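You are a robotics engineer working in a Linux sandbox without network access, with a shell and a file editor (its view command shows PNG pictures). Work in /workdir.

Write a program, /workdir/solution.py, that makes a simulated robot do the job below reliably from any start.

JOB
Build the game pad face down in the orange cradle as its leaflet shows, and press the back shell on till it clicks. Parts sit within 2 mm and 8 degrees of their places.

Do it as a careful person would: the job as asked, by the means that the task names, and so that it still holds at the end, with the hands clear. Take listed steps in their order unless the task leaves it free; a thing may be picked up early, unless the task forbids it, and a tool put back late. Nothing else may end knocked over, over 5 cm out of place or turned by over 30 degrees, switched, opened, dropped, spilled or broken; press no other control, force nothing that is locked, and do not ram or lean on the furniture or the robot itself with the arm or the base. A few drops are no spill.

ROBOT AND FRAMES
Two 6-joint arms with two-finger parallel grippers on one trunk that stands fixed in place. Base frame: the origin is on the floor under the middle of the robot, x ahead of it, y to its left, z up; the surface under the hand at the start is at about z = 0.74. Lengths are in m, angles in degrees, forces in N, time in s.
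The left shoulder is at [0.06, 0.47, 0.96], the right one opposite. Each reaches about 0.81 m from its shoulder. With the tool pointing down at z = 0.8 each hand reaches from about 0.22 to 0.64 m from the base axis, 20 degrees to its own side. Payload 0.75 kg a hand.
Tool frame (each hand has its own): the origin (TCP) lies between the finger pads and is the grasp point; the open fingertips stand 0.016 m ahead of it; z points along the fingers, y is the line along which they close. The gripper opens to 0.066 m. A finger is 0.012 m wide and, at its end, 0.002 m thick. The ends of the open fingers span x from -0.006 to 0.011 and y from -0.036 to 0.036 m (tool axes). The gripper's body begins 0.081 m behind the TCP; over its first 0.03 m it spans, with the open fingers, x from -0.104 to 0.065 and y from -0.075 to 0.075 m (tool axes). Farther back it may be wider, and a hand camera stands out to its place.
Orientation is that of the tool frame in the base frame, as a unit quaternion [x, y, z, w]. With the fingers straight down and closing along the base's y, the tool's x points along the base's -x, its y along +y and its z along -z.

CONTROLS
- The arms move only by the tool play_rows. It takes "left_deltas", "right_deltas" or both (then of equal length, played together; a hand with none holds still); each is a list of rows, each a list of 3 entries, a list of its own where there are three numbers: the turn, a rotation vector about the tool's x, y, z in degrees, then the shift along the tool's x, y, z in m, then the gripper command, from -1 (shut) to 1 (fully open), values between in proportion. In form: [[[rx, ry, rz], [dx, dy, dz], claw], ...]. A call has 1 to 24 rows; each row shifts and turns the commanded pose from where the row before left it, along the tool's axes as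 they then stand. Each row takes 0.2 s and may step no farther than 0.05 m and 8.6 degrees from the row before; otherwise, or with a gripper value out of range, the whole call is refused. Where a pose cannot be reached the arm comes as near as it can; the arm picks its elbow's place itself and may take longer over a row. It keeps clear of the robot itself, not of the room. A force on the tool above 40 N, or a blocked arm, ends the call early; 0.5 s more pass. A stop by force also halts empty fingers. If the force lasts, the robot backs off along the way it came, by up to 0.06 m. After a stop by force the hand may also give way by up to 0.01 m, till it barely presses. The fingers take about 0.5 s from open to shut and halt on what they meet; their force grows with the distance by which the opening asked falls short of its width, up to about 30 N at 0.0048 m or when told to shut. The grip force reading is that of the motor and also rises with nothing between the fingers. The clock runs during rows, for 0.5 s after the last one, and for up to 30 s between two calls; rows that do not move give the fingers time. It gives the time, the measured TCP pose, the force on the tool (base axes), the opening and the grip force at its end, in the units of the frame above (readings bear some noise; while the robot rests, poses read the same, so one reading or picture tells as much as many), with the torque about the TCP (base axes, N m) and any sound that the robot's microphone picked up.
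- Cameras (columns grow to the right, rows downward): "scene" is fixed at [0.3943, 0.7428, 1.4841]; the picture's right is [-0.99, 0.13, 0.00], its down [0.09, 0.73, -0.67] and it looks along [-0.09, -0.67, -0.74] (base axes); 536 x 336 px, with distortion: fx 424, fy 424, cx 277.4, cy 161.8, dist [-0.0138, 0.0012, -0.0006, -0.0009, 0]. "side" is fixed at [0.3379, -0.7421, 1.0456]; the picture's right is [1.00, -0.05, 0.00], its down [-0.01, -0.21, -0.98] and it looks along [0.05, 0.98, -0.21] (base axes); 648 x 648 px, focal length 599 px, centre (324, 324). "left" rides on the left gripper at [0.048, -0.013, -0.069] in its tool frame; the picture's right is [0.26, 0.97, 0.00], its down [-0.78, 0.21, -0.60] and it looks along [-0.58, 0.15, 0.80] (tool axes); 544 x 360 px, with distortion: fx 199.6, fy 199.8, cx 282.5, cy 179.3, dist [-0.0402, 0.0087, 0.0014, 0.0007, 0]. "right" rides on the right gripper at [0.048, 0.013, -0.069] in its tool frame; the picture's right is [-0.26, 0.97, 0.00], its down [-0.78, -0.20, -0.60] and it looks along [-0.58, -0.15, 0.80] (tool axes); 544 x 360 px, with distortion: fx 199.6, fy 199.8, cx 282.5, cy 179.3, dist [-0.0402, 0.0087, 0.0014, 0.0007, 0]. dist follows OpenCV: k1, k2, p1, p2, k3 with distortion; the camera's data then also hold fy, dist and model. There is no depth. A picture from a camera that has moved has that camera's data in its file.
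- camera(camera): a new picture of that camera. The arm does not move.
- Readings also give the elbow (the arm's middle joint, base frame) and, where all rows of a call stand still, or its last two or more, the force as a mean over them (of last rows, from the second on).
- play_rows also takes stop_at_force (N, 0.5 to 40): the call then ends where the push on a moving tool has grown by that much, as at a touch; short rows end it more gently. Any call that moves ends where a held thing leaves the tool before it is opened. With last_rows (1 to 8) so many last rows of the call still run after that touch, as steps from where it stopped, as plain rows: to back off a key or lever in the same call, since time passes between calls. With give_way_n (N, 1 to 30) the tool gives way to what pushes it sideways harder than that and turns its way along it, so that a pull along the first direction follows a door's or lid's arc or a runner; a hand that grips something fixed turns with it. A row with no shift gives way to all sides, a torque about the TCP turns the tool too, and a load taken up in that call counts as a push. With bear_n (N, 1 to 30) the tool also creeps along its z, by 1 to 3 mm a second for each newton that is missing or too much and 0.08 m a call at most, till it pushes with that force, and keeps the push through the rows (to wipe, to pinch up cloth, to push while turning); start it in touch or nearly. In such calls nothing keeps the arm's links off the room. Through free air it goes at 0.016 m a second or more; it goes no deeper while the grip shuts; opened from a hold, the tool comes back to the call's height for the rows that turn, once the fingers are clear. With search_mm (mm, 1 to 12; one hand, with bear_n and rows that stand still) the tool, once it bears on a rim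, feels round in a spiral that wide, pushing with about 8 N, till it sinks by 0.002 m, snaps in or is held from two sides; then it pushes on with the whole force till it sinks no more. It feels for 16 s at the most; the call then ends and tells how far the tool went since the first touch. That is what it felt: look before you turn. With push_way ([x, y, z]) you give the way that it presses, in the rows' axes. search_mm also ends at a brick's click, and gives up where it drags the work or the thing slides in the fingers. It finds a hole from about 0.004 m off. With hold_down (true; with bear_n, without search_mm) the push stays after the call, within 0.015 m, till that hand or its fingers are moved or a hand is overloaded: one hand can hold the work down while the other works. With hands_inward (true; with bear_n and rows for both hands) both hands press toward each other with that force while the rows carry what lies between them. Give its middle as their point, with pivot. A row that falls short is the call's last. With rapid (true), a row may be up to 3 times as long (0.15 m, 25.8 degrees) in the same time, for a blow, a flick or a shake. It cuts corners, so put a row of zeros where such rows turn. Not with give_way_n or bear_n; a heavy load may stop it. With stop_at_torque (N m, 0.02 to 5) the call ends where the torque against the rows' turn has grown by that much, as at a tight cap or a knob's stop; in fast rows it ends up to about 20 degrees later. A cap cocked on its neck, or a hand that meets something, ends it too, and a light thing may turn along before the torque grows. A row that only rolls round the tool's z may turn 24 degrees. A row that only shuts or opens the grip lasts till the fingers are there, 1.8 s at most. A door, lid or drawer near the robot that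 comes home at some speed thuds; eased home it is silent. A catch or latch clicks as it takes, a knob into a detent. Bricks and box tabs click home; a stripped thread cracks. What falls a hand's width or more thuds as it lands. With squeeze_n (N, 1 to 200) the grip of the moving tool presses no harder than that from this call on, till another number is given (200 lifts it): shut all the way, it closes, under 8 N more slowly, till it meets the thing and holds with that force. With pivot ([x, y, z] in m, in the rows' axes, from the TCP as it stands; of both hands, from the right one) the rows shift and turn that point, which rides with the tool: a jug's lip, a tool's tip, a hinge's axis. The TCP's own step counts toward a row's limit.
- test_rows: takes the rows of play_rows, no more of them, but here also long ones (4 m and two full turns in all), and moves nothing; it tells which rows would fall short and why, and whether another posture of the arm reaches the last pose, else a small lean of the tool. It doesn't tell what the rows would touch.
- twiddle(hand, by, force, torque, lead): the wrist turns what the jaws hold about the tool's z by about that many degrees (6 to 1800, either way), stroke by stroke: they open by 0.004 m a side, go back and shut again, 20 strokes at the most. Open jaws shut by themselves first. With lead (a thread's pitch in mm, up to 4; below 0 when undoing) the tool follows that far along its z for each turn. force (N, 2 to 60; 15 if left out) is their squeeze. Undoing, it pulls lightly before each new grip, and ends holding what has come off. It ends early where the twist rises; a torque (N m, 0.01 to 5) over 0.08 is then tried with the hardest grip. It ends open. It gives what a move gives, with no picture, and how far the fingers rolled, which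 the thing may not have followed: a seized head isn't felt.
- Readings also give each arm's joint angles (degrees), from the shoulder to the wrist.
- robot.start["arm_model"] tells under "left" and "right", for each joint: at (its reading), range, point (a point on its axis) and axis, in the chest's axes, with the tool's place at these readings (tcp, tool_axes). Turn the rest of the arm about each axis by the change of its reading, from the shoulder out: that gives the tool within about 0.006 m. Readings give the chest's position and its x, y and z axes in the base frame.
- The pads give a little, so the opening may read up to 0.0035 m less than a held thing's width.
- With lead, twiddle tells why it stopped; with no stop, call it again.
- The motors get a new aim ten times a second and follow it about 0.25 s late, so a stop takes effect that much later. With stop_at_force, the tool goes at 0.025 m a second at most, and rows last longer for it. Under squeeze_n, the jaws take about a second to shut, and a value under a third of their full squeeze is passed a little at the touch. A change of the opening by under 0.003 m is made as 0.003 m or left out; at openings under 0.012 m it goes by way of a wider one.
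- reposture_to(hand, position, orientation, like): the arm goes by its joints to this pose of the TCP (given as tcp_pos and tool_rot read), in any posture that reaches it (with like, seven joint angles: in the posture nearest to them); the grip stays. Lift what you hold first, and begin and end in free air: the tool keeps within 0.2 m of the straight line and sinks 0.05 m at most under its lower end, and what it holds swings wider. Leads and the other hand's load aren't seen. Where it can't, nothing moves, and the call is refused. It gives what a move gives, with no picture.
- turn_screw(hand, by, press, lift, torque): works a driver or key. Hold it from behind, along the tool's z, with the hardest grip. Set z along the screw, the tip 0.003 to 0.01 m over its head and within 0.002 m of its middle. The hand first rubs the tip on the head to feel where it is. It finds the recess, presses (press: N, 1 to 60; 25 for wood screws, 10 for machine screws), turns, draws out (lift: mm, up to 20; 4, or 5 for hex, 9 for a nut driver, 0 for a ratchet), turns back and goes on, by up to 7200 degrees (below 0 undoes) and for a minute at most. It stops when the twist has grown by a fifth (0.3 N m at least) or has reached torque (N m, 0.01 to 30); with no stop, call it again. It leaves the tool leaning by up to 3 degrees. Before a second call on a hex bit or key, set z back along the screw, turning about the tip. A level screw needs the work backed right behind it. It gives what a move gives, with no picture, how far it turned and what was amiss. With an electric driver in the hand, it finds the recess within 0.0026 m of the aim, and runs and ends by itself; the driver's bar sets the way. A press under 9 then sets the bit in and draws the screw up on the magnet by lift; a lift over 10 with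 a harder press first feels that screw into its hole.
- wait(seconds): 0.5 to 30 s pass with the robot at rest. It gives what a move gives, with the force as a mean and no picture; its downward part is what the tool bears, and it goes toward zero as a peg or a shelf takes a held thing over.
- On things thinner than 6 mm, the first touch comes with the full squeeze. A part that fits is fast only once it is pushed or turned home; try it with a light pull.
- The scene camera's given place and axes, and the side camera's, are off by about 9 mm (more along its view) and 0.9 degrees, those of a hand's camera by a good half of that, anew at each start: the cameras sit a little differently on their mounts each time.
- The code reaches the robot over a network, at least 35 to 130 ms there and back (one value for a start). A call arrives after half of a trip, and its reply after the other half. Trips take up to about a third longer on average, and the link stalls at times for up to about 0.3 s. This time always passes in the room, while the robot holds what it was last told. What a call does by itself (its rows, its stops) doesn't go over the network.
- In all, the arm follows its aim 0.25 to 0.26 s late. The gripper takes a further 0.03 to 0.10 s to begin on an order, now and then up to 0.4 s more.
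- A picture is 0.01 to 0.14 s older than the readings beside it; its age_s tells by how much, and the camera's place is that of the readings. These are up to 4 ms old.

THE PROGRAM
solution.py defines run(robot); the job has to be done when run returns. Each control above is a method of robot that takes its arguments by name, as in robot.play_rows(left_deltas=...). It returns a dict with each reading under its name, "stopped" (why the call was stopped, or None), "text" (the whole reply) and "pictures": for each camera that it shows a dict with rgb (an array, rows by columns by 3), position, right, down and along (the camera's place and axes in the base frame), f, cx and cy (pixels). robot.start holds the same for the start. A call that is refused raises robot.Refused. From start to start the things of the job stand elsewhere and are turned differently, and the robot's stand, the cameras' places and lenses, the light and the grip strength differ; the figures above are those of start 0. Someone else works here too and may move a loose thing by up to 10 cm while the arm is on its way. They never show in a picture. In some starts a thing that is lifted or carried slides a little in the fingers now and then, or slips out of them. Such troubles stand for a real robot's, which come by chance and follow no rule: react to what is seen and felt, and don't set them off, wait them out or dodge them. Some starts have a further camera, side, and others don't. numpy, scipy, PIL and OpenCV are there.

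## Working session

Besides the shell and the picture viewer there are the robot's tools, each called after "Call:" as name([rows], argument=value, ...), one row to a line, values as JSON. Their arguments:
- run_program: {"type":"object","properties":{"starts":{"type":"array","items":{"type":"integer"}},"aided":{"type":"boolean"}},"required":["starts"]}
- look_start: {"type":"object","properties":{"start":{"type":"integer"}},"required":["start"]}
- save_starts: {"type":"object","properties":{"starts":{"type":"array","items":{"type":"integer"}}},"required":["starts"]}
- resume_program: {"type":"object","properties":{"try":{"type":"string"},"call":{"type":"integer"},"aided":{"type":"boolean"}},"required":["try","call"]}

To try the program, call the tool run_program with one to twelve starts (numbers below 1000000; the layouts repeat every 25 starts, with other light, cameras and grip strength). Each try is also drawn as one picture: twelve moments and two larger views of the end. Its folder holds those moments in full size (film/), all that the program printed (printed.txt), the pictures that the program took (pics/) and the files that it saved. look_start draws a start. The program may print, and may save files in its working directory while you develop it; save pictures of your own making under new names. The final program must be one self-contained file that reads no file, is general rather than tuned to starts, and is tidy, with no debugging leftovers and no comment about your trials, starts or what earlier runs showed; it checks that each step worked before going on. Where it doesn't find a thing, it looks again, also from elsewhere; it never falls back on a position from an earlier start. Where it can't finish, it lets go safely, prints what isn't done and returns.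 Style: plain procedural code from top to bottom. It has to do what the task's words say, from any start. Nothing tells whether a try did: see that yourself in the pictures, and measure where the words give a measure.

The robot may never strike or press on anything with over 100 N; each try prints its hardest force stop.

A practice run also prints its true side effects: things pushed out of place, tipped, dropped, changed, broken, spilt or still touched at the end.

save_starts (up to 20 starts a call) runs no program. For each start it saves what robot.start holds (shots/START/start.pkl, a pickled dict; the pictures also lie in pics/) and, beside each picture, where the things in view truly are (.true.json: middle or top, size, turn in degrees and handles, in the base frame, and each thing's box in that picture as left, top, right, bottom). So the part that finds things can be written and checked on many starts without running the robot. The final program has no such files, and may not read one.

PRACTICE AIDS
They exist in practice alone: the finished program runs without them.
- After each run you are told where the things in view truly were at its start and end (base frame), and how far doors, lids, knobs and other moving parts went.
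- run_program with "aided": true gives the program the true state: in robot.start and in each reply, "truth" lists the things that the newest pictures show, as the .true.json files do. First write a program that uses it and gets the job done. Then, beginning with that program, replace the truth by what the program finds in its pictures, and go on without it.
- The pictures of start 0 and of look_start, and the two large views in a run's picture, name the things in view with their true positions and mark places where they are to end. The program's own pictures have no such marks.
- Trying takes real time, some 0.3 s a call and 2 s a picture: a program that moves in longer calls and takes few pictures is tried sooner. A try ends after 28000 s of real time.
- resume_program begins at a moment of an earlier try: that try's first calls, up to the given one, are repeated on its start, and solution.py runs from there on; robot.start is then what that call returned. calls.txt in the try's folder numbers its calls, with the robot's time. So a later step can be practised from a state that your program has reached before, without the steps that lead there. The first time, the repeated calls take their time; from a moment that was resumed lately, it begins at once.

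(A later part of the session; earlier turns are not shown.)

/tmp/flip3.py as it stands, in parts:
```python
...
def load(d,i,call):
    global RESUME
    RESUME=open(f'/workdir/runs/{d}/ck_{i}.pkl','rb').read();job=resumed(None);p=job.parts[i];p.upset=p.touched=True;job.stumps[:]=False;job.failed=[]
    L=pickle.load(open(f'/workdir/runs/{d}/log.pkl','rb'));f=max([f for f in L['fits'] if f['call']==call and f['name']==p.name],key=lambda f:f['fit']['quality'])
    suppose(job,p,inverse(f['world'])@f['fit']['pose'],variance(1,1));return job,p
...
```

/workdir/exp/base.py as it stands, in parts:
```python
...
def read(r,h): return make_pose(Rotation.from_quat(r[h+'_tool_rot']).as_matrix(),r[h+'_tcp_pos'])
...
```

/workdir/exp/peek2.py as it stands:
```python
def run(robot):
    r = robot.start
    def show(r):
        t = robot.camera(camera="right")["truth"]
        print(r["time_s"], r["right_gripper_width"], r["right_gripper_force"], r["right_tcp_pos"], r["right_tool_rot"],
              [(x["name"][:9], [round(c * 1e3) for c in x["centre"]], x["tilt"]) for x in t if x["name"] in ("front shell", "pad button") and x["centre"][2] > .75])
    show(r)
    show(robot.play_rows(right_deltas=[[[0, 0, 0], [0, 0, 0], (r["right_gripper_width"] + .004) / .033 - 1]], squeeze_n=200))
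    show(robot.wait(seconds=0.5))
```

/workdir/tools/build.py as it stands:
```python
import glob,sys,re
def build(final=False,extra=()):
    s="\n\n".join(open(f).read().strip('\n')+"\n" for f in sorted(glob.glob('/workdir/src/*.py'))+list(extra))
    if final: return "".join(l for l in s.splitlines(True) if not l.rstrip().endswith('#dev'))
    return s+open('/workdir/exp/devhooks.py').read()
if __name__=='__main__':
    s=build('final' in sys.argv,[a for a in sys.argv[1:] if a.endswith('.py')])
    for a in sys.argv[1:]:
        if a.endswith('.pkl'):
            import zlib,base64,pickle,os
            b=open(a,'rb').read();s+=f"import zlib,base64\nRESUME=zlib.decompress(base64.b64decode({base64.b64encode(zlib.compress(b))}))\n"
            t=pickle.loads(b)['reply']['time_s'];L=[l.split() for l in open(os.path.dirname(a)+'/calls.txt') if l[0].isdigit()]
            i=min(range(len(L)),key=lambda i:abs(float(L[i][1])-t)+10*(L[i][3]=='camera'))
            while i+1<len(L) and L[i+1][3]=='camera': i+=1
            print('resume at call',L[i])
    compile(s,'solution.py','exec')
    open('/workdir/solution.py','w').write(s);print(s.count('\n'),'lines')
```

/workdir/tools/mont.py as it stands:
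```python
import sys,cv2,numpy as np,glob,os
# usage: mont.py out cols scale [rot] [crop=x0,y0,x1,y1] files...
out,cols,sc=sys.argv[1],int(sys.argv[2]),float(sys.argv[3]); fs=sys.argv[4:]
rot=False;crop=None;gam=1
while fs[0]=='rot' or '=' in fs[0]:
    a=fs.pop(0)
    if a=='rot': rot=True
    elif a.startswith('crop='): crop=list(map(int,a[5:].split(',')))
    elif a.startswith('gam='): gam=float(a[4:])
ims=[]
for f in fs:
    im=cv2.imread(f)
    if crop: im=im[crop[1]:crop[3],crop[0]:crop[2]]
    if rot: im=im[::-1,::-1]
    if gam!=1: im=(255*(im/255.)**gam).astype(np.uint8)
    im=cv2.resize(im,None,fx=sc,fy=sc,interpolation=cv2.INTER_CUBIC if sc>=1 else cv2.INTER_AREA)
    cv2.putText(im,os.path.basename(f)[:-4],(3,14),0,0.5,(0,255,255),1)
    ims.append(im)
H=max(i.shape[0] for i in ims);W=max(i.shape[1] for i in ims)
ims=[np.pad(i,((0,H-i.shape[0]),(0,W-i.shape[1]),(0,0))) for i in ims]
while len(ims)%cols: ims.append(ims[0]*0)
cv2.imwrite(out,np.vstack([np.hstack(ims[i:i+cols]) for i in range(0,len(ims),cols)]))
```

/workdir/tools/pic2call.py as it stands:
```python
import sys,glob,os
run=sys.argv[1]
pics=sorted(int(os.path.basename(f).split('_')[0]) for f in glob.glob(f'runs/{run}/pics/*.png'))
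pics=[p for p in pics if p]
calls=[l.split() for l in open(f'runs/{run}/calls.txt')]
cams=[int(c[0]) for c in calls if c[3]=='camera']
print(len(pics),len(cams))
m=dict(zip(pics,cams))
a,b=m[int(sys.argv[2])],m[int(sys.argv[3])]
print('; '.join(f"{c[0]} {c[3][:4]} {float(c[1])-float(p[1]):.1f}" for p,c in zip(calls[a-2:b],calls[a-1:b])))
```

View /workdir/v/m724.png

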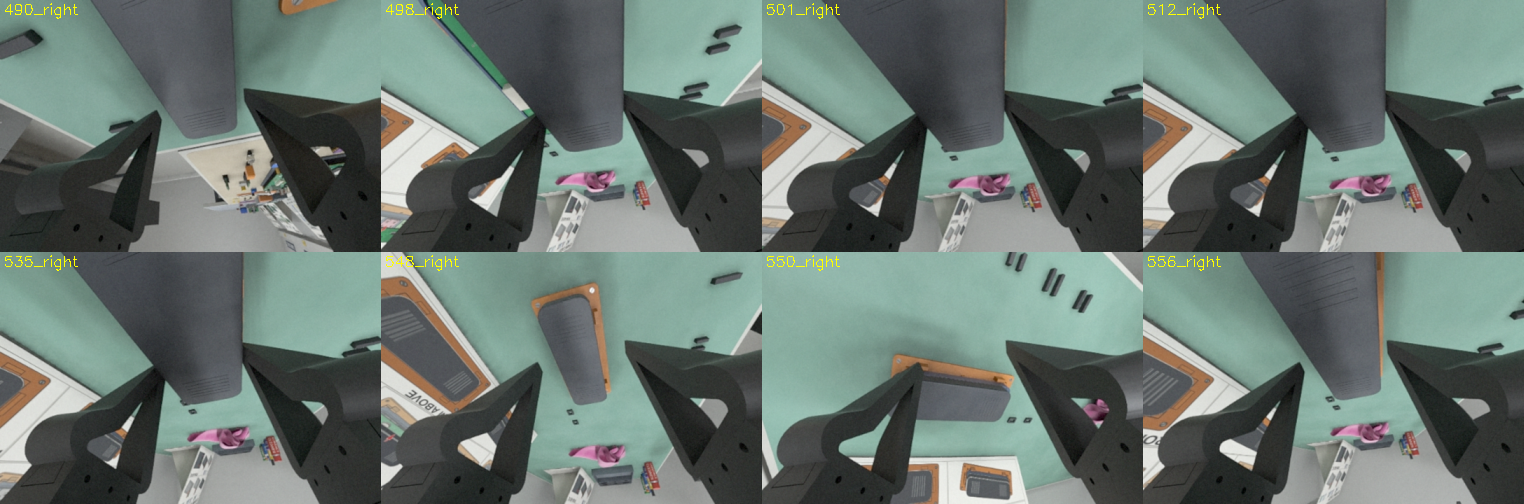

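Call:
run_program(starts=[1000,1001,1002,1003,1004,1005,1006,1007,1008,1009,1010,1011])

```text
start 1000: the program ran to its end; ended at 566 s after 414 calls; force stops 0; side effects: none; picture: runs/078_start1000/film.png
truly, at the start (base frame, m): front shell middle [0.373, 0.131, 0.752], turned -89.0 degrees; direction key middle [0.48, 0.375, 0.747], turned 54.0 degrees; pad button middle [0.243, 0.044, 0.747], turned 41.0 degrees; pad button middle [0.535, 0.14, 0.747], turned -109.0 degrees; pad button middle [0.576, -0.074, 0.747], turned 21.0 degrees; pad button middle [0.291, -0.179, 0.747], turned 47.0 degrees; menu key middle [0.542, -0.032, 0.747], turned 83.0 degrees; menu key middle [0.336, 0.267, 0.747], turned 60.0 degrees; direction contact pad middle [0.382, 0.313, 0.742], turned -91.0 degrees; button contact pad middle [0.254, 0.179, 0.748], turned -77.0 degrees; menu contact pad middle [0.304, 0.068, 0.742], turned -69.0 degrees; pad circuit board middle [0.275, -0.066, 0.753], turned -83.0 degrees; back shell middle [0.375, -0.085, 0.748], turned -76.0 degrees; pink cloth middle [0.466, 0.483, 0.759], its own corners [[0.438, 0.444, 0.741], [0.393, 0.515, 0.76], [0.396, 0.457, 0.757], [0.597, 0.419, 0.757]], 23% lying open; clock oscillator middle [0.415, -0.275, 0.751], turned -90.0 degrees; program chip middle [0.47, -0.275, 0.749], turned -90.0 degrees
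truly, at the end (base frame, m): front shell middle [0.463, 0.035, 0.763], turned -90.0 degrees; direction key middle [0.462, -0.01, 0.755], turned -90.0 degrees; pad button middle [0.472, 0.091, 0.755], turned -174.0 degrees; pad button middle [0.473, 0.071, 0.755], turned -142.0 degrees; pad button middle [0.453, 0.091, 0.755], turned 64.0 degrees; pad button middle [0.453, 0.071, 0.755], turned -58.0 degrees; menu key middle [0.451, 0.045, 0.755], turned 89.0 degrees; menu key middle [0.451, 0.026, 0.755], turned 90.0 degrees; direction contact pad middle [0.463, -0.01, 0.765], turned 90.0 degrees; button contact pad middle [0.462, 0.08, 0.765], turned 90.0 degrees; menu contact pad middle [0.458, 0.035, 0.765], turned -91.0 degrees; pad circuit board middle [0.462, 0.035, 0.772], turned -90.0 degrees; back shell middle [0.463, 0.035, 0.774], turned -90.0 degrees; memory module middle [0.36, -0.435, 0.757], turned -90.0 degrees; memory module middle [0.415, -0.435, 0.757], turned -90.0 degrees; relay middle [0.415, -0.34, 0.758], turned -90.0 degrees
The game pad is built and its back shell has clicked home.

start 1001: the program ran to its end; ended at 652 s after 472 calls; force stops 0; side effects: none; picture: runs/078_start1001/film.png
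truly, at the start (base frame, m): front shell middle [0.358, 0.082, 0.752], turned -96.0 degrees; direction key middle [0.479, 0.237, 0.747], turned -80.0 degrees; pad button middle [0.227, -0.08, 0.747], turned 67.0 degrees; pad button middle [0.455, 0.12, 0.747], turned -156.0 degrees; pad button middle [0.354, -0.24, 0.747], turned 46.0 degrees; pad button middle [0.513, -0.125, 0.747], turned -52.0 degrees; menu key middle [0.323, 0.219, 0.747], turned 103.0 degrees; menu key middle [0.557, 0.007, 0.747], turned 53.0 degrees; direction contact pad middle [0.263, 0.099, 0.75], turned -70.0 degrees; button contact pad middle [0.279, 0.027, 0.75], turned -87.0 degrees; menu contact pad middle [0.247, -0.031, 0.742], turned -111.0 degrees; pad circuit board middle [0.265, -0.186, 0.753], turned -73.0 degrees; back shell middle [0.358, -0.112, 0.748], turned 88.0 degrees; pink cloth middle [0.466, 0.383, 0.759], its own corners [[0.438, 0.344, 0.741], [0.393, 0.415, 0.76], [0.396, 0.357, 0.757], [0.597, 0.319, 0.757]], 23% lying open; clock oscillator middle [0.415, -0.375, 0.751], turned -90.0 degrees; program chip middle [0.47, -0.375, 0.749], turned -90.0 degrees
truly, at the end (base frame, m): front shell middle [0.463, -0.065, 0.763], turned -90.0 degrees; direction key middle [0.463, -0.11, 0.755], turned -90.0 degrees; pad button middle [0.472, -0.01, 0.755], turned -30.0 degrees; pad button middle [0.472, -0.03, 0.755], turned 85.0 degrees; pad button middle [0.453, -0.011, 0.755], turned -51.0 degrees; pad button middle [0.453, -0.03, 0.755], turned -62.0 degrees; menu key middle [0.452, -0.075, 0.755], turned -90.0 degrees; menu key middle [0.452, -0.056, 0.755], turned 90.0 degrees; direction contact pad middle [0.463, -0.111, 0.765], turned 90.0 degrees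; button contact pad middle [0.463, -0.021, 0.765], turned 90.0 degrees; menu contact pad middle [0.458, -0.066, 0.765], turned -89.0 degrees; pad circuit board middle [0.462, -0.065, 0.772], turned -90.0 degrees; back shell middle [0.463, -0.065, 0.774], turned 90.0 degrees; relay middle [0.415, -0.44, 0.758], turned -90.0 degrees; memory module middle [0.36, -0.535, 0.757], turned -90.0 degrees; clock oscillator middle [0.415, -0.375, 0.751], turned -90.0 degrees
The game pad is built and its back shell has clicked home.

start 1002: the program ran to its end; ended at 566 s after 412 calls; force stops 0; side effects: none; picture: runs/078_start1002/film.png
truly, at the start (base frame, m): front shell middle [0.391, 0.059, 0.752], turned -91.0 degrees; direction key middle [0.294, 0.199, 0.747], turned 86.0 degrees; pad button middle [0.283, -0.276, 0.747], turned -124.0 degrees; pad button middle [0.571, -0.028, 0.747], turned 9.0 degrees; pad button middle [0.332, 0.135, 0.747], turned -47.0 degrees; pad button middle [0.547, 0.04, 0.747], turned 56.0 degrees; menu key middle [0.496, 0.182, 0.747], turned -68.0 degrees; menu key middle [0.367, 0.17, 0.747], turned 17.0 degrees; direction contact pad middle [0.278, 0.1, 0.75], turned -80.0 degrees; button contact pad middle [0.261, 0.032, 0.75], turned -102.0 degrees; menu contact pad middle [0.323, 0.041, 0.742], turned -94.0 degrees; pad circuit board middle [0.278, -0.161, 0.753], turned -95.0 degrees; back shell middle [0.362, -0.204, 0.748], turned -85.0 degrees; clock oscillator middle [0.415, -0.375, 0.751], turned -90.0 degrees; program chip middle [0.47, -0.375, 0.749], turned -90.0 degrees; relay middle [0.415, -0.44, 0.758], turned -90.0 degrees
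truly, at the end (base frame, m): front shell middle [0.463, -0.065, 0.763], turned -90.0 degrees; direction key middle [0.462, -0.111, 0.755], turned 90.0 degrees; pad button middle [0.473, -0.011, 0.755], turned 130.0 degrees; pad button middle [0.473, -0.031, 0.755], turned 40.0 degrees; pad button middle [0.452, -0.01, 0.755], turned 19.0 degrees; pad button middle [0.453, -0.03, 0.755], turned 39.0 degrees; menu key middle [0.451, -0.075, 0.755], turned -90.0 degrees; menu key middle [0.451, -0.056, 0.755], turned 90.0 degrees; direction contact pad middle [0.463, -0.111, 0.765], turned -90.0 degrees; button contact pad middle [0.463, -0.021, 0.765], turned 90.0 degrees; menu contact pad middle [0.458, -0.066, 0.765], turned -90.0 degrees; pad circuit board middle [0.462, -0.066, 0.772], turned -90.0 degrees; back shell middle [0.463, -0.065, 0.774], turned 90.0 degrees; relay middle [0.415, -0.44, 0.758], turned -90.0 degrees; memory module middle [0.36, -0.535, 0.757], turned -90.0 degrees; clock oscillator middle [0.415, -0.375, 0.751], turned -90.0 degrees
The game pad is built and its back shell has clicked home.

start 1003: the program ran to its end; ended at 639 s after 440 calls; force stops 0; side effects: none; picture: runs/078_start1003/film.png
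truly, at the start (base frame, m): front shell middle [0.437, 0.163, 0.752], turned -103.0 degrees; direction key middle [0.592, -0.025, 0.747], turned 121.0 degrees; pad button middle [0.28, 0.04, 0.747], turned 29.0 degrees; pad button middle [0.445, -0.175, 0.747], turned -163.0 degrees; pad button middle [0.612, 0.033, 0.747], turned 21.0 degrees; pad button middle [0.59, 0.114, 0.747], turned -19.0 degrees; menu key middle [0.563, -0.112, 0.747], turned 34.0 degrees; menu key middle [0.536, 0.183, 0.747], turned -168.0 degrees; direction contact pad middle [0.301, 0.25, 0.742], turned -77.0 degrees; button contact pad middle [0.335, 0.178, 0.748], turned -105.0 degrees; menu contact pad middle [0.336, 0.071, 0.748], turned -96.0 degrees; pad circuit board middle [0.311, -0.062, 0.753], turned -88.0 degrees; back shell middle [0.401, -0.061, 0.748], turned -84.0 degrees; clock oscillator middle [0.465, -0.275, 0.751], turned -90.0 degrees; program chip middle [0.52, -0.275, 0.749], turned -90.0 degrees; relay middle [0.465, -0.34, 0.758], turned -90.0 degrees
truly, at the end (base frame, m): front shell middle [0.513, 0.036, 0.763], turned -90.0 degrees; direction key middle [0.513, -0.009, 0.755], turned 90.0 degrees; pad button middle [0.522, 0.091, 0.755], turned 16.0 degrees; pad button middle [0.522, 0.071, 0.755], turned 48.0 degrees; pad button middle [0.503, 0.09, 0.755], turned 48.0 degrees; pad button middle [0.503, 0.071, 0.755], turned -27.0 degrees; menu key middle [0.502, 0.045, 0.755], turned -90.0 degrees; menu key middle [0.501, 0.026, 0.755], turned 90.0 degrees; direction contact pad middle [0.512, -0.009, 0.765], turned 90.0 degrees; button contact pad middle [0.512, 0.081, 0.765], turned -90.0 degrees; menu contact pad middle [0.507, 0.036, 0.765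], turned -90.0 degrees; pad circuit board middle [0.512, 0.036, 0.772], turned -90.0 degrees; back shell middle [0.513, 0.036, 0.774], turned -90.0 degrees; memory module middle [0.41, -0.435, 0.757], turned -90.0 degrees; memory module middle [0.465, -0.435, 0.757], turned -90.0 degrees; relay middle [0.465, -0.34, 0.758], turned -90.0 degrees
The game pad is built and its back shell has clicked home.

start 1004: the program ran to its end; ended at 650 s after 450 calls; force stops 0; side effects: none; picture: runs/078_start1004/film.png
truly, at the start (base frame, m): front shell middle [0.443, 0.17, 0.752], turned -94.0 degrees; direction key middle [0.614, -0.145, 0.747], turned 80.0 degrees; pad button middle [0.557, -0.231, 0.747], turned -65.0 degrees; pad button middle [0.605, -0.05, 0.747], turned 147.0 degrees; pad button middle [0.39, -0.281, 0.747], turned -73.0 degrees; pad button middle [0.541, 0.094, 0.747], turned -74.0 degrees; menu key middle [0.279, 0.11, 0.747], turned -136.0 degrees; menu key middle [0.628, 0.13, 0.747], turned 43.0 degrees; direction contact pad middle [0.355, 0.125, 0.746], turned -73.0 degrees; button contact pad middle [0.326, 0.035, 0.75], turned -71.0 degrees; menu contact pad middle [0.418, -0.013, 0.742], turned -66.0 degrees; pad circuit board middle [0.305, -0.166, 0.753], turned -97.0 degrees; back shell middle [0.42, -0.139, 0.748], turned -79.0 degrees; clock oscillator middle [0.465, -0.375, 0.751], turned -90.0 degrees; program chip middle [0.52, -0.375, 0.749], turned -90.0 degrees; relay middle [0.465, -0.44, 0.758], turned -90.0 degrees
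truly, at the end (base frame, m): front shell middle [0.513, -0.065, 0.763], turned -90.0 degrees; direction key middle [0.512, -0.111, 0.755], turned 0.0 degrees; pad button middle [0.523, -0.011, 0.755], turned 85.0 degrees; pad button middle [0.523, -0.03, 0.755], turned -159.0 degrees; pad button middle [0.502, -0.01, 0.755], turned 91.0 degrees; pad button middle [0.502, -0.03, 0.755], turned -63.0 degrees; menu key middle [0.501, -0.056, 0.755], turned -90.0 degrees; menu key middle [0.501, -0.075, 0.755], turned 90.0 degrees; direction contact pad middle [0.513, -0.11, 0.765], turned 90.0 degrees; button contact pad middle [0.512, -0.02, 0.765], turned -90.0 degrees; menu contact pad middle [0.507, -0.065, 0.765], turned -90.0 degrees; pad circuit board middle [0.512, -0.066, 0.772], turned -90.0 degrees; back shell middle [0.513, -0.065, 0.774], turned -90.0 degrees; memory module middle [0.41, -0.535, 0.757], turned -90.0 degrees; relay middle [0.465, -0.44, 0.758], turned -90.0 degrees; clock oscillator middle [0.465, -0.375, 0.751], turned -90.0 degrees
The game pad is built and its back shell has clicked home.

start 1005: the program ran to its end; ended at 644 s after 460 calls; force stops 1, the hardest at 40 N; side effects: none; picture: runs/078_start1005/film.png
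truly, at the start (base frame, m): front shell middle [0.408, 0.095, 0.752], turned -88.0 degrees; direction key middle [0.511, 0.219, 0.747], turned 161.0 degrees; pad button middle [0.478, 0.159, 0.747], turned 6.0 degrees; pad button middle [0.347, -0.184, 0.747], turned -23.0 degrees; pad button middle [0.588, -0.01, 0.747], turned 59.0 degrees; pad button middle [0.62, -0.046, 0.747], turned 71.0 degrees; menu key middle [0.346, 0.267, 0.747], turned 76.0 degrees; menu key middle [0.481, 0.277, 0.747], turned 54.0 degrees; direction contact pad middle [0.324, 0.215, 0.749], turned -88.0 degrees; button contact pad middle [0.414, 0.223, 0.742], turned -84.0 degrees; menu contact pad middle [0.321, 0.12, 0.75], turned -64.0 degrees; pad circuit board middle [0.321, -0.061, 0.753], turned -97.0 degrees; back shell middle [0.428, -0.117, 0.748], turned -87.0 degrees; pink cloth middle [0.516, 0.483, 0.759], its own corners [[0.488, 0.444, 0.741], [0.443, 0.515, 0.76], [0.446, 0.457, 0.757], [0.647, 0.419, 0.757]], 23% lying open; clock oscillator middle [0.465, -0.275, 0.751], turned -90.0 degrees; program chip middle [0.52, -0.275, 0.749], turned -90.0 degrees
truly, at the end (base frame, m): front shell middle [0.513, 0.035, 0.763], turned -90.0 degrees; direction key middle [0.513, -0.01, 0.755], turned 90.0 degrees; pad button middle [0.523, 0.09, 0.755], turned 5.0 degrees; pad button middle [0.523, 0.07, 0.755], turned 84.0 degrees; pad button middle [0.503, 0.09, 0.755], turned 32.0 degrees; pad button middle [0.503, 0.07, 0.755], turned -122.0 degrees; menu key middle [0.502, 0.045, 0.755], turned -90.0 degrees; menu key middle [0.502, 0.026, 0.755], turned -90.0 degrees; direction contact pad middle [0.513, -0.009, 0.765], turned 90.0 degrees; button contact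 pad middle [0.513, 0.08, 0.765], turned 90.0 degrees; menu contact pad middle [0.508, 0.035, 0.765], turned -90.0 degrees; pad circuit board middle [0.513, 0.036, 0.772], turned -90.0 degrees; back shell middle [0.513, 0.035, 0.774], turned -90.0 degrees; memory module middle [0.41, -0.435, 0.757], turned -90.0 degrees; memory module middle [0.465, -0.435, 0.757], turned -90.0 degrees; relay middle [0.465, -0.34, 0.758], turned -90.0 degrees
The game pad is built and its back shell has clicked home.

start 1006: the program ran to its end; ended at 867 s after 540 calls; force stops 0; side effects: none; picture: runs/078_start1006/film.png
truly, at the start (base frame, m): front shell middle [0.535, 0.232, 0.752], turned 21.0 degrees; direction key middle [0.468, 0.078, 0.747], turned -91.0 degrees; pad button middle [0.383, -0.275, 0.747], turned 61.0 degrees; pad button middle [0.54, -0.142, 0.747], turned 48.0 degrees; pad button middle [0.578, -0.097, 0.747], turned 46.0 degrees; pad button middle [0.225, -0.093, 0.747], turned 88.0 degrees; menu key middle [0.224, 0.028, 0.747], turned -74.0 degrees; menu key middle [0.537, -0.003, 0.747], turned -136.0 degrees; direction contact pad middle [0.369, 0.004, 0.742], turned -74.0 degrees; button contact pad middle [0.297, 0.027, 0.748], turned -95.0 degrees; menu contact pad middle [0.254, -0.037, 0.747], turned -100.0 degrees; pad circuit board middle [0.274, -0.167, 0.753], turned -89.0 degrees; back shell middle [0.362, -0.127, 0.748], turned -76.0 degrees; pink cloth middle [0.466, 0.383, 0.759], its own corners [[0.438, 0.344, 0.741], [0.393, 0.415, 0.76], [0.396, 0.357, 0.757], [0.597, 0.319, 0.757]], 23% lying open; clock oscillator middle [0.415, -0.375, 0.751], turned -90.0 degrees; program chip middle [0.47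, -0.375, 0.749], turned -90.0 degrees
truly, at the end (base frame, m): front shell middle [0.463, -0.065, 0.763], turned -90.0 degrees; direction key middle [0.462, -0.11, 0.755], turned 90.0 degrees; pad button middle [0.473, -0.01, 0.755], turned -73.0 degrees; pad button middle [0.473, -0.03, 0.755], turned 20.0 degrees; pad button middle [0.453, -0.011, 0.755], turned -96.0 degrees; pad button middle [0.453, -0.03, 0.755], turned -32.0 degrees; menu key middle [0.451, -0.056, 0.755], turned 90.0 degrees; menu key middle [0.451, -0.075, 0.755], turned -90.0 degrees; direction contact pad middle [0.462, -0.11, 0.765], turned -90.0 degrees; button contact pad middle [0.463, -0.02, 0.765], turned -90.0 degrees; menu contact pad middle [0.458, -0.065, 0.765], turned -90.0 degrees; pad circuit board middle [0.462, -0.065, 0.772], turned -90.0 degrees; back shell middle [0.463, -0.065, 0.774], turned -90.0 degrees; relay middle [0.415, -0.44, 0.758], turned -90.0 degrees; memory module middle [0.36, -0.535, 0.757], turned -90.0 degrees; clock oscillator middle [0.415, -0.375, 0.751], turned -90.0 degrees
The white button is not seen lying in its seat.
The orange button is not seen lying in its seat.
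The game pad is built and its back shell has clicked home.

start 1007: the program ran to its end; ended at 519 s after 412 calls; force stops 0; side effects: none; picture: runs/078_start1007/film.png
truly, at the start (base frame, m): front shell middle [0.351, 0.159, 0.752], turned 19.0 degrees; direction key middle [0.486, -0.361, 0.747], turned -176.0 degrees; pad button middle [0.209, -0.279, 0.747], turned 162.0 degrees; pad button middle [0.566, -0.163, 0.747], turned -123.0 degrees; pad button middle [0.311, -0.388, 0.747], turned -110.0 degrees; pad button middle [0.583, -0.205, 0.747], turned 19.0 degrees; menu key middle [0.463, 0.038, 0.747], turned 32.0 degrees; menu key middle [0.56, -0.11, 0.747], turned -171.0 degrees; direction contact pad middle [0.357, -0.013, 0.742], turned -128.0 degrees; button contact pad middle [0.359, -0.115, 0.742], turned -96.0 degrees; menu contact pad middle [0.261, -0.094, 0.748], turned -93.0 degrees; pad circuit board middle [0.258, -0.282, 0.753], turned -91.0 degrees; back shell middle [0.346, -0.256, 0.748], turned 94.0 degrees; pink cloth middle [0.466, 0.283, 0.759], its own corners [[0.438, 0.245, 0.741], [0.393, 0.315, 0.76], [0.396, 0.258, 0.757], [0.597, 0.22, 0.757]], 23% lying open; clock oscillator middle [0.415, -0.475, 0.751], turned -90.0 degrees; program chip middle [0.47, -0.475, 0.749], turned -90.0 degrees
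truly, at the end (base frame, m): front shell middle [0.463, -0.165, 0.763], turned -90.0 degrees; direction key middle [0.463, -0.21, 0.755], turned 180.0 degrees; pad button middle [0.473, -0.11, 0.755], turned 61.0 degrees; pad button middle [0.472, -0.13, 0.755], turned -121.0 degrees; pad button middle [0.453, -0.11, 0.755], turned -61.0 degrees; pad button middle [0.453, -0.13, 0.755], turned 45.0 degrees; menu key middle [0.452, -0.175, 0.755], turned -90.0 degrees; menu key middle [0.452, -0.156, 0.755], turned 90.0 degrees; direction contact pad middle [0.463, -0.21, 0.765], turned -90.0 degrees; button contact pad middle [0.463, -0.12, 0.765], turned -90.0 degrees; menu contact pad middle [0.458, -0.165, 0.765], turned -91.0 degrees; pad circuit board middle [0.463, -0.165, 0.772], turned -90.0 degrees; back shell middle [0.463, -0.165, 0.774], turned 90.0 degrees; contact cleaner can middle [0.283, 0.515, 0.792], turned -90.0 degrees; grease pot middle [0.283, 0.577, 0.765], turned -90.0 degrees; clock oscillator middle [0.415, -0.475, 0.751], turned -90.0 degrees
The game pad is built and its back shell has clicked home.

start 1008: the program ran to its end; ended at 655 s after 454 calls; force stops 0; side effects: none; picture: runs/078_start1008/film.png
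truly, at the start (base frame, m): front shell middle [0.357, 0.136, 0.752], turned -90.0 degrees; direction key middle [0.225, 0.027, 0.747], turned -83.0 degrees; pad button middle [0.411, -0.103, 0.747], turned -120.0 degrees; pad button middle [0.49, 0.28, 0.747], turned -167.0 degrees; pad button middle [0.433, -0.179, 0.747], turned 5.0 degrees; pad button middle [0.545, -0.111, 0.747], turned -160.0 degrees; menu key middle [0.469, -0.096, 0.747], turned 31.0 degrees; menu key middle [0.504, 0.165, 0.747], turned -179.0 degrees; direction contact pad middle [0.311, 0.295, 0.742], turned -118.0 degrees; button contact pad middle [0.263, 0.14, 0.749], turned -94.0 degrees; menu contact pad middle [0.278, 0.07, 0.749], turned -96.0 degrees; pad circuit board middle [0.281, -0.08, 0.753], turned -91.0 degrees; back shell middle [0.353, -0.065, 0.748], turned -90.0 degrees; clock oscillator middle [0.415, -0.275, 0.751], turned -90.0 degrees; program chip middle [0.47, -0.275, 0.749], turned -90.0 degrees; relay middle [0.415, -0.34, 0.758], turned -90.0 degrees
truly, at the end (base frame, m): front shell middle [0.463, 0.036, 0.763], turned -90.0 degrees; direction key middle [0.463, -0.01, 0.755], turned 90.0 degrees; pad button middle [0.473, 0.091, 0.755], turned -168.0 degrees; pad button middle [0.473, 0.071, 0.755], turned 153.0 degrees; pad button middle [0.452, 0.091, 0.755], turned -121.0 degrees; pad button middle [0.453, 0.071, 0.755], turned 52.0 degrees; menu key middle [0.452, 0.045, 0.755], turned 90.0 degrees; menu key middle [0.452, 0.026, 0.755], turned 90.0 degrees; direction contact pad middle [0.463, -0.009, 0.765], turned 90.0 degrees; button contact pad middle [0.463, 0.081, 0.765], turned 90.0 degrees; menu contact pad middle [0.458, 0.036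, 0.765], turned -90.0 degrees; pad circuit board middle [0.463, 0.036, 0.772], turned -90.0 degrees; back shell middle [0.463, 0.036, 0.774], turned -90.0 degrees; memory module middle [0.36, -0.435, 0.757], turned -90.0 degrees; memory module middle [0.415, -0.435, 0.757], turned -90.0 degrees; relay middle [0.415, -0.34, 0.758], turned -90.0 degrees
The game pad is built and its back shell has clicked home.

start 1009: the program ran to its end; ended at 630 s after 453 calls; force stops 0; side effects: none; picture: runs/078_start1009/film.png
truly, at the start (base frame, m): front shell middle [0.431, 0.213, 0.752], turned -134.0 degrees; direction key middle [0.569, 0.162, 0.747], turned 116.0 degrees; pad button middle [0.342, -0.074, 0.747], turned 4.0 degrees; pad button middle [0.577, 0.045, 0.747], turned 65.0 degrees; pad button middle [0.561, -0.104, 0.747], turned -88.0 degrees; pad button middle [0.542, -0.265, 0.747], turned -11.0 degrees; menu key middle [0.602, 0.229, 0.747], turned 141.0 degrees; menu key middle [0.495, -0.207, 0.747], turned -45.0 degrees; direction contact pad middle [0.365, 0.057, 0.742], turned -116.0 degrees; button contact pad middle [0.293, 0.099, 0.748], turned -89.0 degrees; menu contact pad middle [0.26, -0.011, 0.742], turned -82.0 degrees; pad circuit board middle [0.246, -0.161, 0.75], turned -90.0 degrees; back shell middle [0.35, -0.2, 0.748], turned -96.0 degrees; pink cloth middle [0.466, 0.383, 0.759], its own corners [[0.438, 0.344, 0.741], [0.393, 0.415, 0.76], [0.396, 0.357, 0.757], [0.597, 0.319, 0.757]], 23% lying open; clock oscillator middle [0.415, -0.375, 0.751], turned -90.0 degrees; program chip middle [0.47, -0.375, 0.749], turned -90.0 degrees
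truly, at the end (base frame, m): front shell middle [0.463, -0.065, 0.763], turned -90.0 degrees; direction key middle [0.463, -0.111, 0.755], turned 90.0 degrees; pad button middle [0.473, -0.01, 0.755], turned -86.0 degrees; pad button middle [0.473, -0.031, 0.755], turned 17.0 degrees; pad button middle [0.453, -0.011, 0.755], turned -87.0 degrees; pad button middle [0.453, -0.031, 0.755], turned -178.0 degrees; menu key middle [0.452, -0.075, 0.755], turned 90.0 degrees; menu key middle [0.452, -0.056, 0.755], turned 90.0 degrees; direction contact pad middle [0.462, -0.111, 0.765], turned 90.0 degrees; button contact pad middle [0.463, -0.02, 0.765], turned -90.0 degrees; menu contact pad middle [0.457, -0.066, 0.765], turned -89.0 degrees; pad circuit board middle [0.463, -0.066, 0.772], turned -90.0 degrees; back shell middle [0.463, -0.065, 0.774], turned 90.0 degrees; relay middle [0.415, -0.44, 0.758], turned -90.0 degrees; memory module middle [0.36, -0.535, 0.757], turned -90.0 degrees; clock oscillator middle [0.415, -0.375, 0.751], turned -90.0 degrees
The game pad is built and its back shell has clicked home.

start 1010: the program ran to its end; ended at 665 s after 474 calls; force stops 0; side effects: none; picture: runs/078_start1010/film.png
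truly, at the start (base frame, m): front shell middle [0.365, 0.121, 0.752], turned -84.0 degrees; direction key middle [0.503, 0.241, 0.747], turned 47.0 degrees; pad button middle [0.547, -0.167, 0.747], turned 11.0 degrees; pad button middle [0.473, 0.186, 0.747], turned 175.0 degrees; pad button middle [0.538, -0.095, 0.747], turned -76.0 degrees; pad button middle [0.499, -0.12, 0.747], turned -124.0 degrees; menu key middle [0.56, 0.156, 0.747], turned -169.0 degrees; menu key middle [0.403, 0.353, 0.747], turned 153.0 degrees; direction contact pad middle [0.335, 0.258, 0.742], turned -112.0 degrees; button contact pad middle [0.286, 0.165, 0.742], turned -85.0 degrees; menu contact pad middle [0.255, 0.057, 0.747], turned -93.0 degrees; pad circuit board middle [0.248, -0.063, 0.751], turned -88.0 degrees; back shell middle [0.358, -0.09, 0.748], turned 84.0 degrees; clock oscillator middle [0.415, -0.275, 0.751], turned -90.0 degrees; program chip middle [0.47, -0.275, 0.749], turned -90.0 degrees; relay middle [0.415, -0.34, 0.758], turned -90.0 degrees
truly, at the end (base frame, m): front shell middle [0.463, 0.036, 0.763], turned -90.0 degrees; direction key middle [0.462, -0.01, 0.755], turned -90.0 degrees; pad button middle [0.473, 0.091, 0.755], turned 137.0 degrees; pad button middle [0.473, 0.071, 0.755], turned 168.0 degrees; pad button middle [0.453, 0.09, 0.755], turned -51.0 degrees; pad button middle [0.452, 0.07, 0.755], turned -5.0 degrees; menu key middle [0.451, 0.045, 0.755], turned -90.0 degrees; menu key middle [0.451, 0.026, 0.755], turned -90.0 degrees; direction contact pad middle [0.462, -0.009, 0.765], turned 90.0 degrees; button contact pad middle [0.463, 0.081, 0.765], turned 90.0 degrees; menu contact pad middle [0.457, 0.036,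 0.765], turned -90.0 degrees; pad circuit board middle [0.462, 0.036, 0.772], turned -90.0 degrees; back shell middle [0.463, 0.036, 0.774], turned 90.0 degrees; memory module middle [0.36, -0.435, 0.757], turned -90.0 degrees; memory module middle [0.415, -0.435, 0.757], turned -90.0 degrees; relay middle [0.415, -0.34, 0.758], turned -90.0 degrees
The game pad is built and its back shell has clicked home.

start 1011: the program ran to its end; ended at 517 s after 388 calls; force stops 0; side effects: none; picture: runs/078_start1011/film.png
truly, at the start (base frame, m): front shell middle [0.394, 0.083, 0.752], turned -102.0 degrees; direction key middle [0.563, -0.011, 0.747], turned -137.0 degrees; pad button middle [0.583, -0.187, 0.747], turned -128.0 degrees; pad button middle [0.486, -0.212, 0.747], turned 83.0 degrees; pad button middle [0.539, -0.083, 0.747], turned -97.0 degrees; pad button middle [0.615, -0.277, 0.747], turned -32.0 degrees; menu key middle [0.525, -0.18, 0.747], turned -94.0 degrees; menu key middle [0.491, 0.07, 0.747], turned -114.0 degrees; direction contact pad middle [0.287, 0.16, 0.742], turned -76.0 degrees; button contact pad middle [0.249, 0.026, 0.748], turned -80.0 degrees; menu contact pad middle [0.266, -0.049, 0.75], turned -86.0 degrees; pad circuit board middle [0.268, -0.2, 0.753], turned -100.0 degrees; back shell middle [0.367, -0.147, 0.748], turned -82.0 degrees; clock oscillator middle [0.415, -0.375, 0.751], turned -90.0 degrees; program chip middle [0.47, -0.375, 0.749], turned -90.0 degrees; relay middle [0.415, -0.44, 0.758], turned -90.0 degrees
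truly, at the end (base frame, m): front shell middle [0.463, -0.065, 0.763], turned -90.0 degrees; direction key middle [0.463, -0.11, 0.755], turned 180.0 degrees; pad button middle [0.472, -0.011, 0.755], turned -17.0 degrees; pad button middle [0.473, -0.031, 0.755], turned -169.0 degrees; pad button middle [0.453, -0.01, 0.755], turned -81.0 degrees; pad button middle [0.453, -0.031, 0.755], turned -17.0 degrees; menu key middle [0.452, -0.056, 0.755], turned -90.0 degrees; menu key middle [0.452, -0.075, 0.755], turned -90.0 degrees; direction contact pad middle [0.463, -0.11, 0.765], turned 90.0 degrees; button contact pad middle [0.463, -0.021, 0.765], turned 90.0 degrees; menu contact pad middle [0.458, -0.065, 0.765], turned -91.0 degrees; pad circuit board middle [0.462, -0.066, 0.772], turned -90.0 degrees; back shell middle [0.463, -0.065, 0.774], turned 90.0 degrees; relay middle [0.415, -0.44, 0.758], turned -90.0 degrees; memory module middle [0.36, -0.535, 0.757], turned -90.0 degrees; clock oscillator middle [0.415, -0.375, 0.751], turned -90.0 degrees
The game pad is built and its back shell has clicked home.
```

```bash
cd /workdir; grep -v -E "s (play_rows|camera|reposture_to|wait)$" runs/078_start1005/calls.txt | head -5 | cut -c1-200; tail -16 runs/078_start1005/calls.txt | tr '\n' ';'; echo; sed -n '/^def touch_top/,/^def read_rings/p' src/i_job.py | grep -v '#dev'; python - <<'EOF'
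import glob,json,os
import numpy as np
for f in sorted(glob.glob(f'/workdir/runs/078_start1006/pics/*.json'),key=lambda f:int(os.path.basename(f).split('_')[0]))[56:104]:
    j=json.load(open(f)); p=j['position']
    print(os.path.basename(f)[:5],'%d,%d'%tuple(np.array(p[:2])*100),end='; ')
EOF
```

```text
445 615.5 s play_rows;446 616.3 s play_rows;447 618.2 s play_rows;448 618.3 s camera;449 621.7 s play_rows;450 621.8 s camera;451 627.5 s play_rows;452 628.7 s play_rows;453 628.8 s camera;454 630.3 s play_rows;455 632.5 s play_rows;456 634.7 s play_rows;457 636.9 s play_rows;458 638.1 s play_rows;459 638.9 s reposture_to;460 644.2 s play_rows;
def touch_top(job, arm, part, x=0.0):
    """Set the shut fingers down on a part that lies in the assembly."""
    maps, points, top = obstacles(job, part), hand_points(0), apply(where(part), (x, 0, part.size[2]))
    poses = [make_pose((rot("z", arm.q[0]) @ rot("y", -lean) @ rot("z", turn) @ DOWN)[:3, :3], top) @ shift(*-FINGERTIP)
             for lean in range(0, 40, 5) for turn in (0, 90, -90)]
    pose = min(poses, key=lambda pose: strain(arm, pose, points, maps) + (tilt_of(DOWN @ pose) / 25) ** 2)
    arm.claw = -1.0
    travel(job, arm, shift(0, 0, 0.025) @ pose)
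    track(job, look(job, arm), part if part.kind == "lid" else job.shell)
    pose = shift(*apply(where(part), (x, 0, part.size[2])) - top) @ pose
    nudge(job, arm, shift(0, 0, pose[2, 3] + FINGERTIP @ pose[2, :3] - tip_height(pose)) @ pose, touching=True)


def press_home(job, arm, lid):
    """Press on the back shell, harder and harder, until it clicks."""
    for x in (0, -0.04, 0.04):
        touch_top(job, arm, lid, x)
        way = joint_slopes(arm, arm.q)[3:] @ pressing(arm)
        way /= norm(way)
        for force in (14, 20, 26, 32):
            play(job, arm, [arm.command] * 8, bear_n=float(-force * where(arm)[2, :3] @ way), push_way=way.tolist())
            arm.in_step = False
            if "snap" in job.reply["text"] or "click" in job.reply["text"]:
                return True
    return False


def read_rings(job, arm):
239_r 56,-10; 243_r 56,-21; 246_r 58,-11; 248_r 59,-11; 252_r 60,-11; 255_r 47,-2; 257_r 48,-2; 266_r 47,-11; 268_r 27,-18; 272_r 29,-10; 274_r 28,-11; 276_r 28,-11; 280_r 28,-11; 282_r 44,-9; 284_r 44,-9; 295_r 43,-13; 297_r 35,-6; 299_r 36,-1; 301_r 40,-9; 303_r 42,-9; 306_r 37,-4; 308_r 37,-9; 310_r 44,-6; 312_r 42,-5; 314_r 41,1; 319_l 43,7; 321_l 43,7; 326_l 32,-6; 330_l 48,7; 333_l 49,3; 335_l 49,2; 340_l 33,-6; 344_r 38,-4; 347_r 42,-7; 350_r 42,-6; 356_l 54,4; 360_l 46,0; 362_l 46,0; 367_l 47,0; 369_l 42,3; 371_l 41,3; 380_l 40,5; 382_l 35,7; 384_l 39,-3; 386_l 39,3; 388_l 44,5; 393_r 46,-2; 395_r 35,-9; 
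```

```bash
cd /workdir && python - <<'EOF'
import glob,collections
c=collections.Counter()
for d in sorted(glob.glob('/workdir/runs/0[4-7]*_start*')):
    try: t=open(d+'/printed.txt').read()
    except: continue
    if 'clicked home' not in t: continue
    L=[l.split() for l in open(d+'/calls.txt')]
    k=max(i for i,l in enumerate(L) if l[3]=='camera')
    seq=[(L[i][3][0],float(L[i][1])-float(L[i-1][1])) for i in range(k+1,len(L))]
    n=''.join(s[0] for s in seq); c[n]+=1
    if d.endswith(('1005','1004','1003')): print(d[-4:],[(a,round(b,1)) for a,b in seq])
print(c)
EOF
sed -n '/^def get_in_step/,/^def claw_for/p' src/g_moving.py; python tools/mont.py v/m1006.png 4 1.1 crop=90,0,420,220 gam=0.8 runs/078_start1006/pics/{266,282,284,295}_right.png; python tools/pic2call.py 078_start1006 284 295
```

```text
1003 [('p', 2.4), ('p', 2.3), ('p', 2.2), ('p', 2.3), ('p', 1.2), ('r', 0.9), ('p', 4.3)]
1004 [('p', 1.8), ('p', 2.2), ('p', 2.3), ('p', 1.2), ('r', 0.9), ('p', 4.0)]
1005 [('p', 1.5), ('p', 2.2), ('p', 2.2), ('p', 2.2), ('p', 1.2), ('r', 0.8), ('p', 5.3)]
Counter({'pppprp': 92, 'ppppprp': 42, 'ppppprpp': 1})
def get_in_step(job, arm):
    """In free air, give the arm an absolute command, so that the program knows what it is aiming at."""
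    pose = forward(arm.hand, arm.q + friction(arm, arm.q)[0])
    try:
        take_readings(job, job.robot.reposture_to(hand=arm.hand, position=pose[:3, 3].tolist(),
                                                  orientation=Rotation.from_matrix(pose[:3, :3]).as_quat().tolist()))
    except job.robot.Refused:
        return
    arm.command, arm.in_step = pose, True


def claw_for(opening):
152 152
247 came 0.2; 248 play 1.2; 249 play 1.1; 250 play 1.0; 251 play 2.2; 252 play 1.2; 253 play 1.3; 254 play 1.6; 255 play 1.3; 256 play 1.7; 257 came 0.1
```

View /workdir/v/m1006.png

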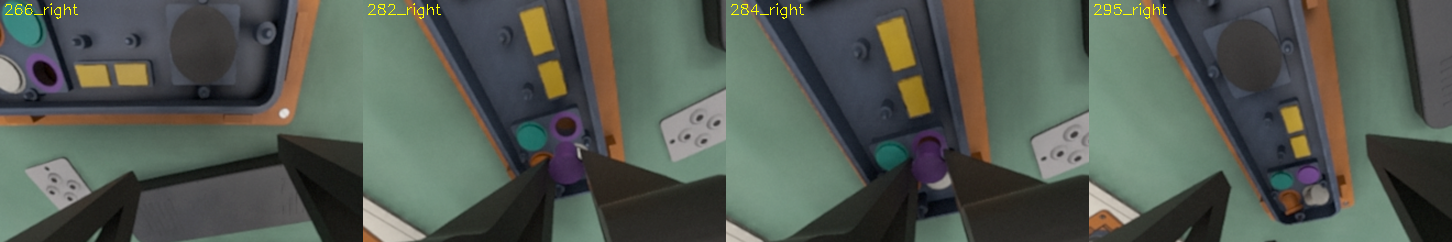

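```bash
cd /workdir && grep -n reposture runs/078_start1005/calls.txt | tr '\n' ';'; echo; grep -n reposture runs/078_start1003/calls.txt | tr '\n' ';'; cp exp/peek2.py solution.py
```

```text
1:1 8.9 s reposture_to;3:3 11.9 s reposture_to;330:330 456.1 s reposture_to;459:459 638.9 s reposture_to;
1:1 9.7 s reposture_to;3:3 13.7 s reposture_to;439:439 634.7 s reposture_to;
```

Call:
resume_program(try="078_start1006", call=252, aided=true)

```text
start 1006: the program ran to its end; ended at 365 s after 5 calls; force stops 0; side effects: pad front is still touched; picture: runs/079_start1006/film.png
truly, at the start (base frame, m): front shell middle [0.535, 0.232, 0.752], turned 21.0 degrees; direction key middle [0.468, 0.078, 0.747], turned -91.0 degrees; pad button middle [0.383, -0.275, 0.747], turned 61.0 degrees; pad button middle [0.54, -0.142, 0.747], turned 48.0 degrees; pad button middle [0.578, -0.097, 0.747], turned 46.0 degrees; pad button middle [0.225, -0.093, 0.747], turned 88.0 degrees; menu key middle [0.224, 0.028, 0.747], turned -74.0 degrees; menu key middle [0.537, -0.003, 0.747], turned -136.0 degrees; direction contact pad middle [0.369, 0.004, 0.742], turned -74.0 degrees; button contact pad middle [0.297, 0.027, 0.748], turned -95.0 degrees; menu contact pad middle [0.254, -0.037, 0.747], turned -100.0 degrees; pad circuit board middle [0.274, -0.167, 0.753], turned -89.0 degrees; back shell middle [0.362, -0.127, 0.748], turned -76.0 degrees; pink cloth middle [0.466, 0.383, 0.759], its own corners [[0.438, 0.344, 0.741], [0.393, 0.415, 0.76], [0.396, 0.357, 0.757], [0.597, 0.319, 0.757]], 23% lying open; clock oscillator middle [0.415, -0.375, 0.751], turned -90.0 degrees; program chip middle [0.47, -0.375, 0.749], turned -90.0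 degrees
truly, at the end (base frame, m): front shell middle [0.463, -0.065, 0.763], turned -90.0 degrees; direction key middle [0.463, -0.11, 0.755], turned 90.0 degrees; pad button middle [0.472, -0.01, 0.755], turned -146.0 degrees; pad button middle [0.473, -0.03, 0.755], turned 67.0 degrees; pad button middle [0.452, -0.01, 0.755], turned 20.0 degrees; pad button middle [0.453, -0.03, 0.755], turned -2.0 degrees; menu key middle [0.452, -0.055, 0.755], turned 90.0 degrees; menu key middle [0.452, -0.074, 0.755], turned -90.0 degrees; direction contact pad middle [0.369, 0.004, 0.742], turned -74.0 degrees; button contact pad middle [0.297, 0.027, 0.748], turned -95.0 degrees; menu contact pad middle [0.254, -0.037, 0.747], turned -100.0 degrees; pad circuit board middle [0.274, -0.167, 0.753], turned -89.0 degrees; back shell middle [0.362, -0.127, 0.748], turned -76.0 degrees; leaflet middle [0.729, -0.063, 0.873], turned -82.0 degrees; contact cleaner can middle [0.283, 0.615, 0.792], turned -90.0 degrees; pink cloth middle [0.466, 0.383, 0.759], its own corners [[0.438, 0.344, 0.741], [0.393, 0.415, 0.76], [0.396, 0.357, 0.757], [0.597, 0.319, 0.757]], 23% lying open
362.5 0.0136 33.0 [0.4525, -0.0303, 0.7835] [-0.683, 0.721, 0.094, 0.069] [('front she', [463, -65, 763], 0), ('pad butto', [472, -10, 755], 0), ('pad butto', [472, -30, 755], 0), ('pad butto', [453, -10, 755], 0), ('pad butto', [452, -30, 762], 2)]
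363.9 0.0176 0.0 [0.4518, -0.0296, 0.7834] [-0.682, 0.722, 0.091, 0.068] [('front she', [463, -65, 763], 0), ('pad butto', [472, -10, 755], 0), ('pad butto', [473, -30, 755], 0), ('pad butto', [452, -10, 755], 0), ('pad butto', [453, -30, 755], 0)]
365.2 0.0176 0.0 [0.4518, -0.0296, 0.7834] [-0.682, 0.722, 0.091, 0.068] [('front she', [463, -65, 763], 0), ('pad butto', [472, -10, 755], 0), ('pad butto', [473, -30, 755], 0), ('pad butto', [452, -10, 755], 0), ('pad butto', [453, -30, 755], 0)]
```

```bash
cd /workdir && python tools/mont.py v/m1006b.png 2 4.5 crop=210,85,350,185 gam=0.55 $(ls runs/079_start1006/pics/*_right.png | head -2); sed -n '322,332p' runs/078_start1005/calls.txt | tr '\n' ';'
```

```text
322 447.9 s camera;323 449.2 s play_rows;324 450.0 s play_rows;325 451.0 s play_rows;326 452.6 s play_rows;327 453.8 s play_rows;328 453.9 s camera;329 455.3 s play_rows;330 456.1 s reposture_to;331 461.9 s play_rows;332 463.5 s play_rows;
```

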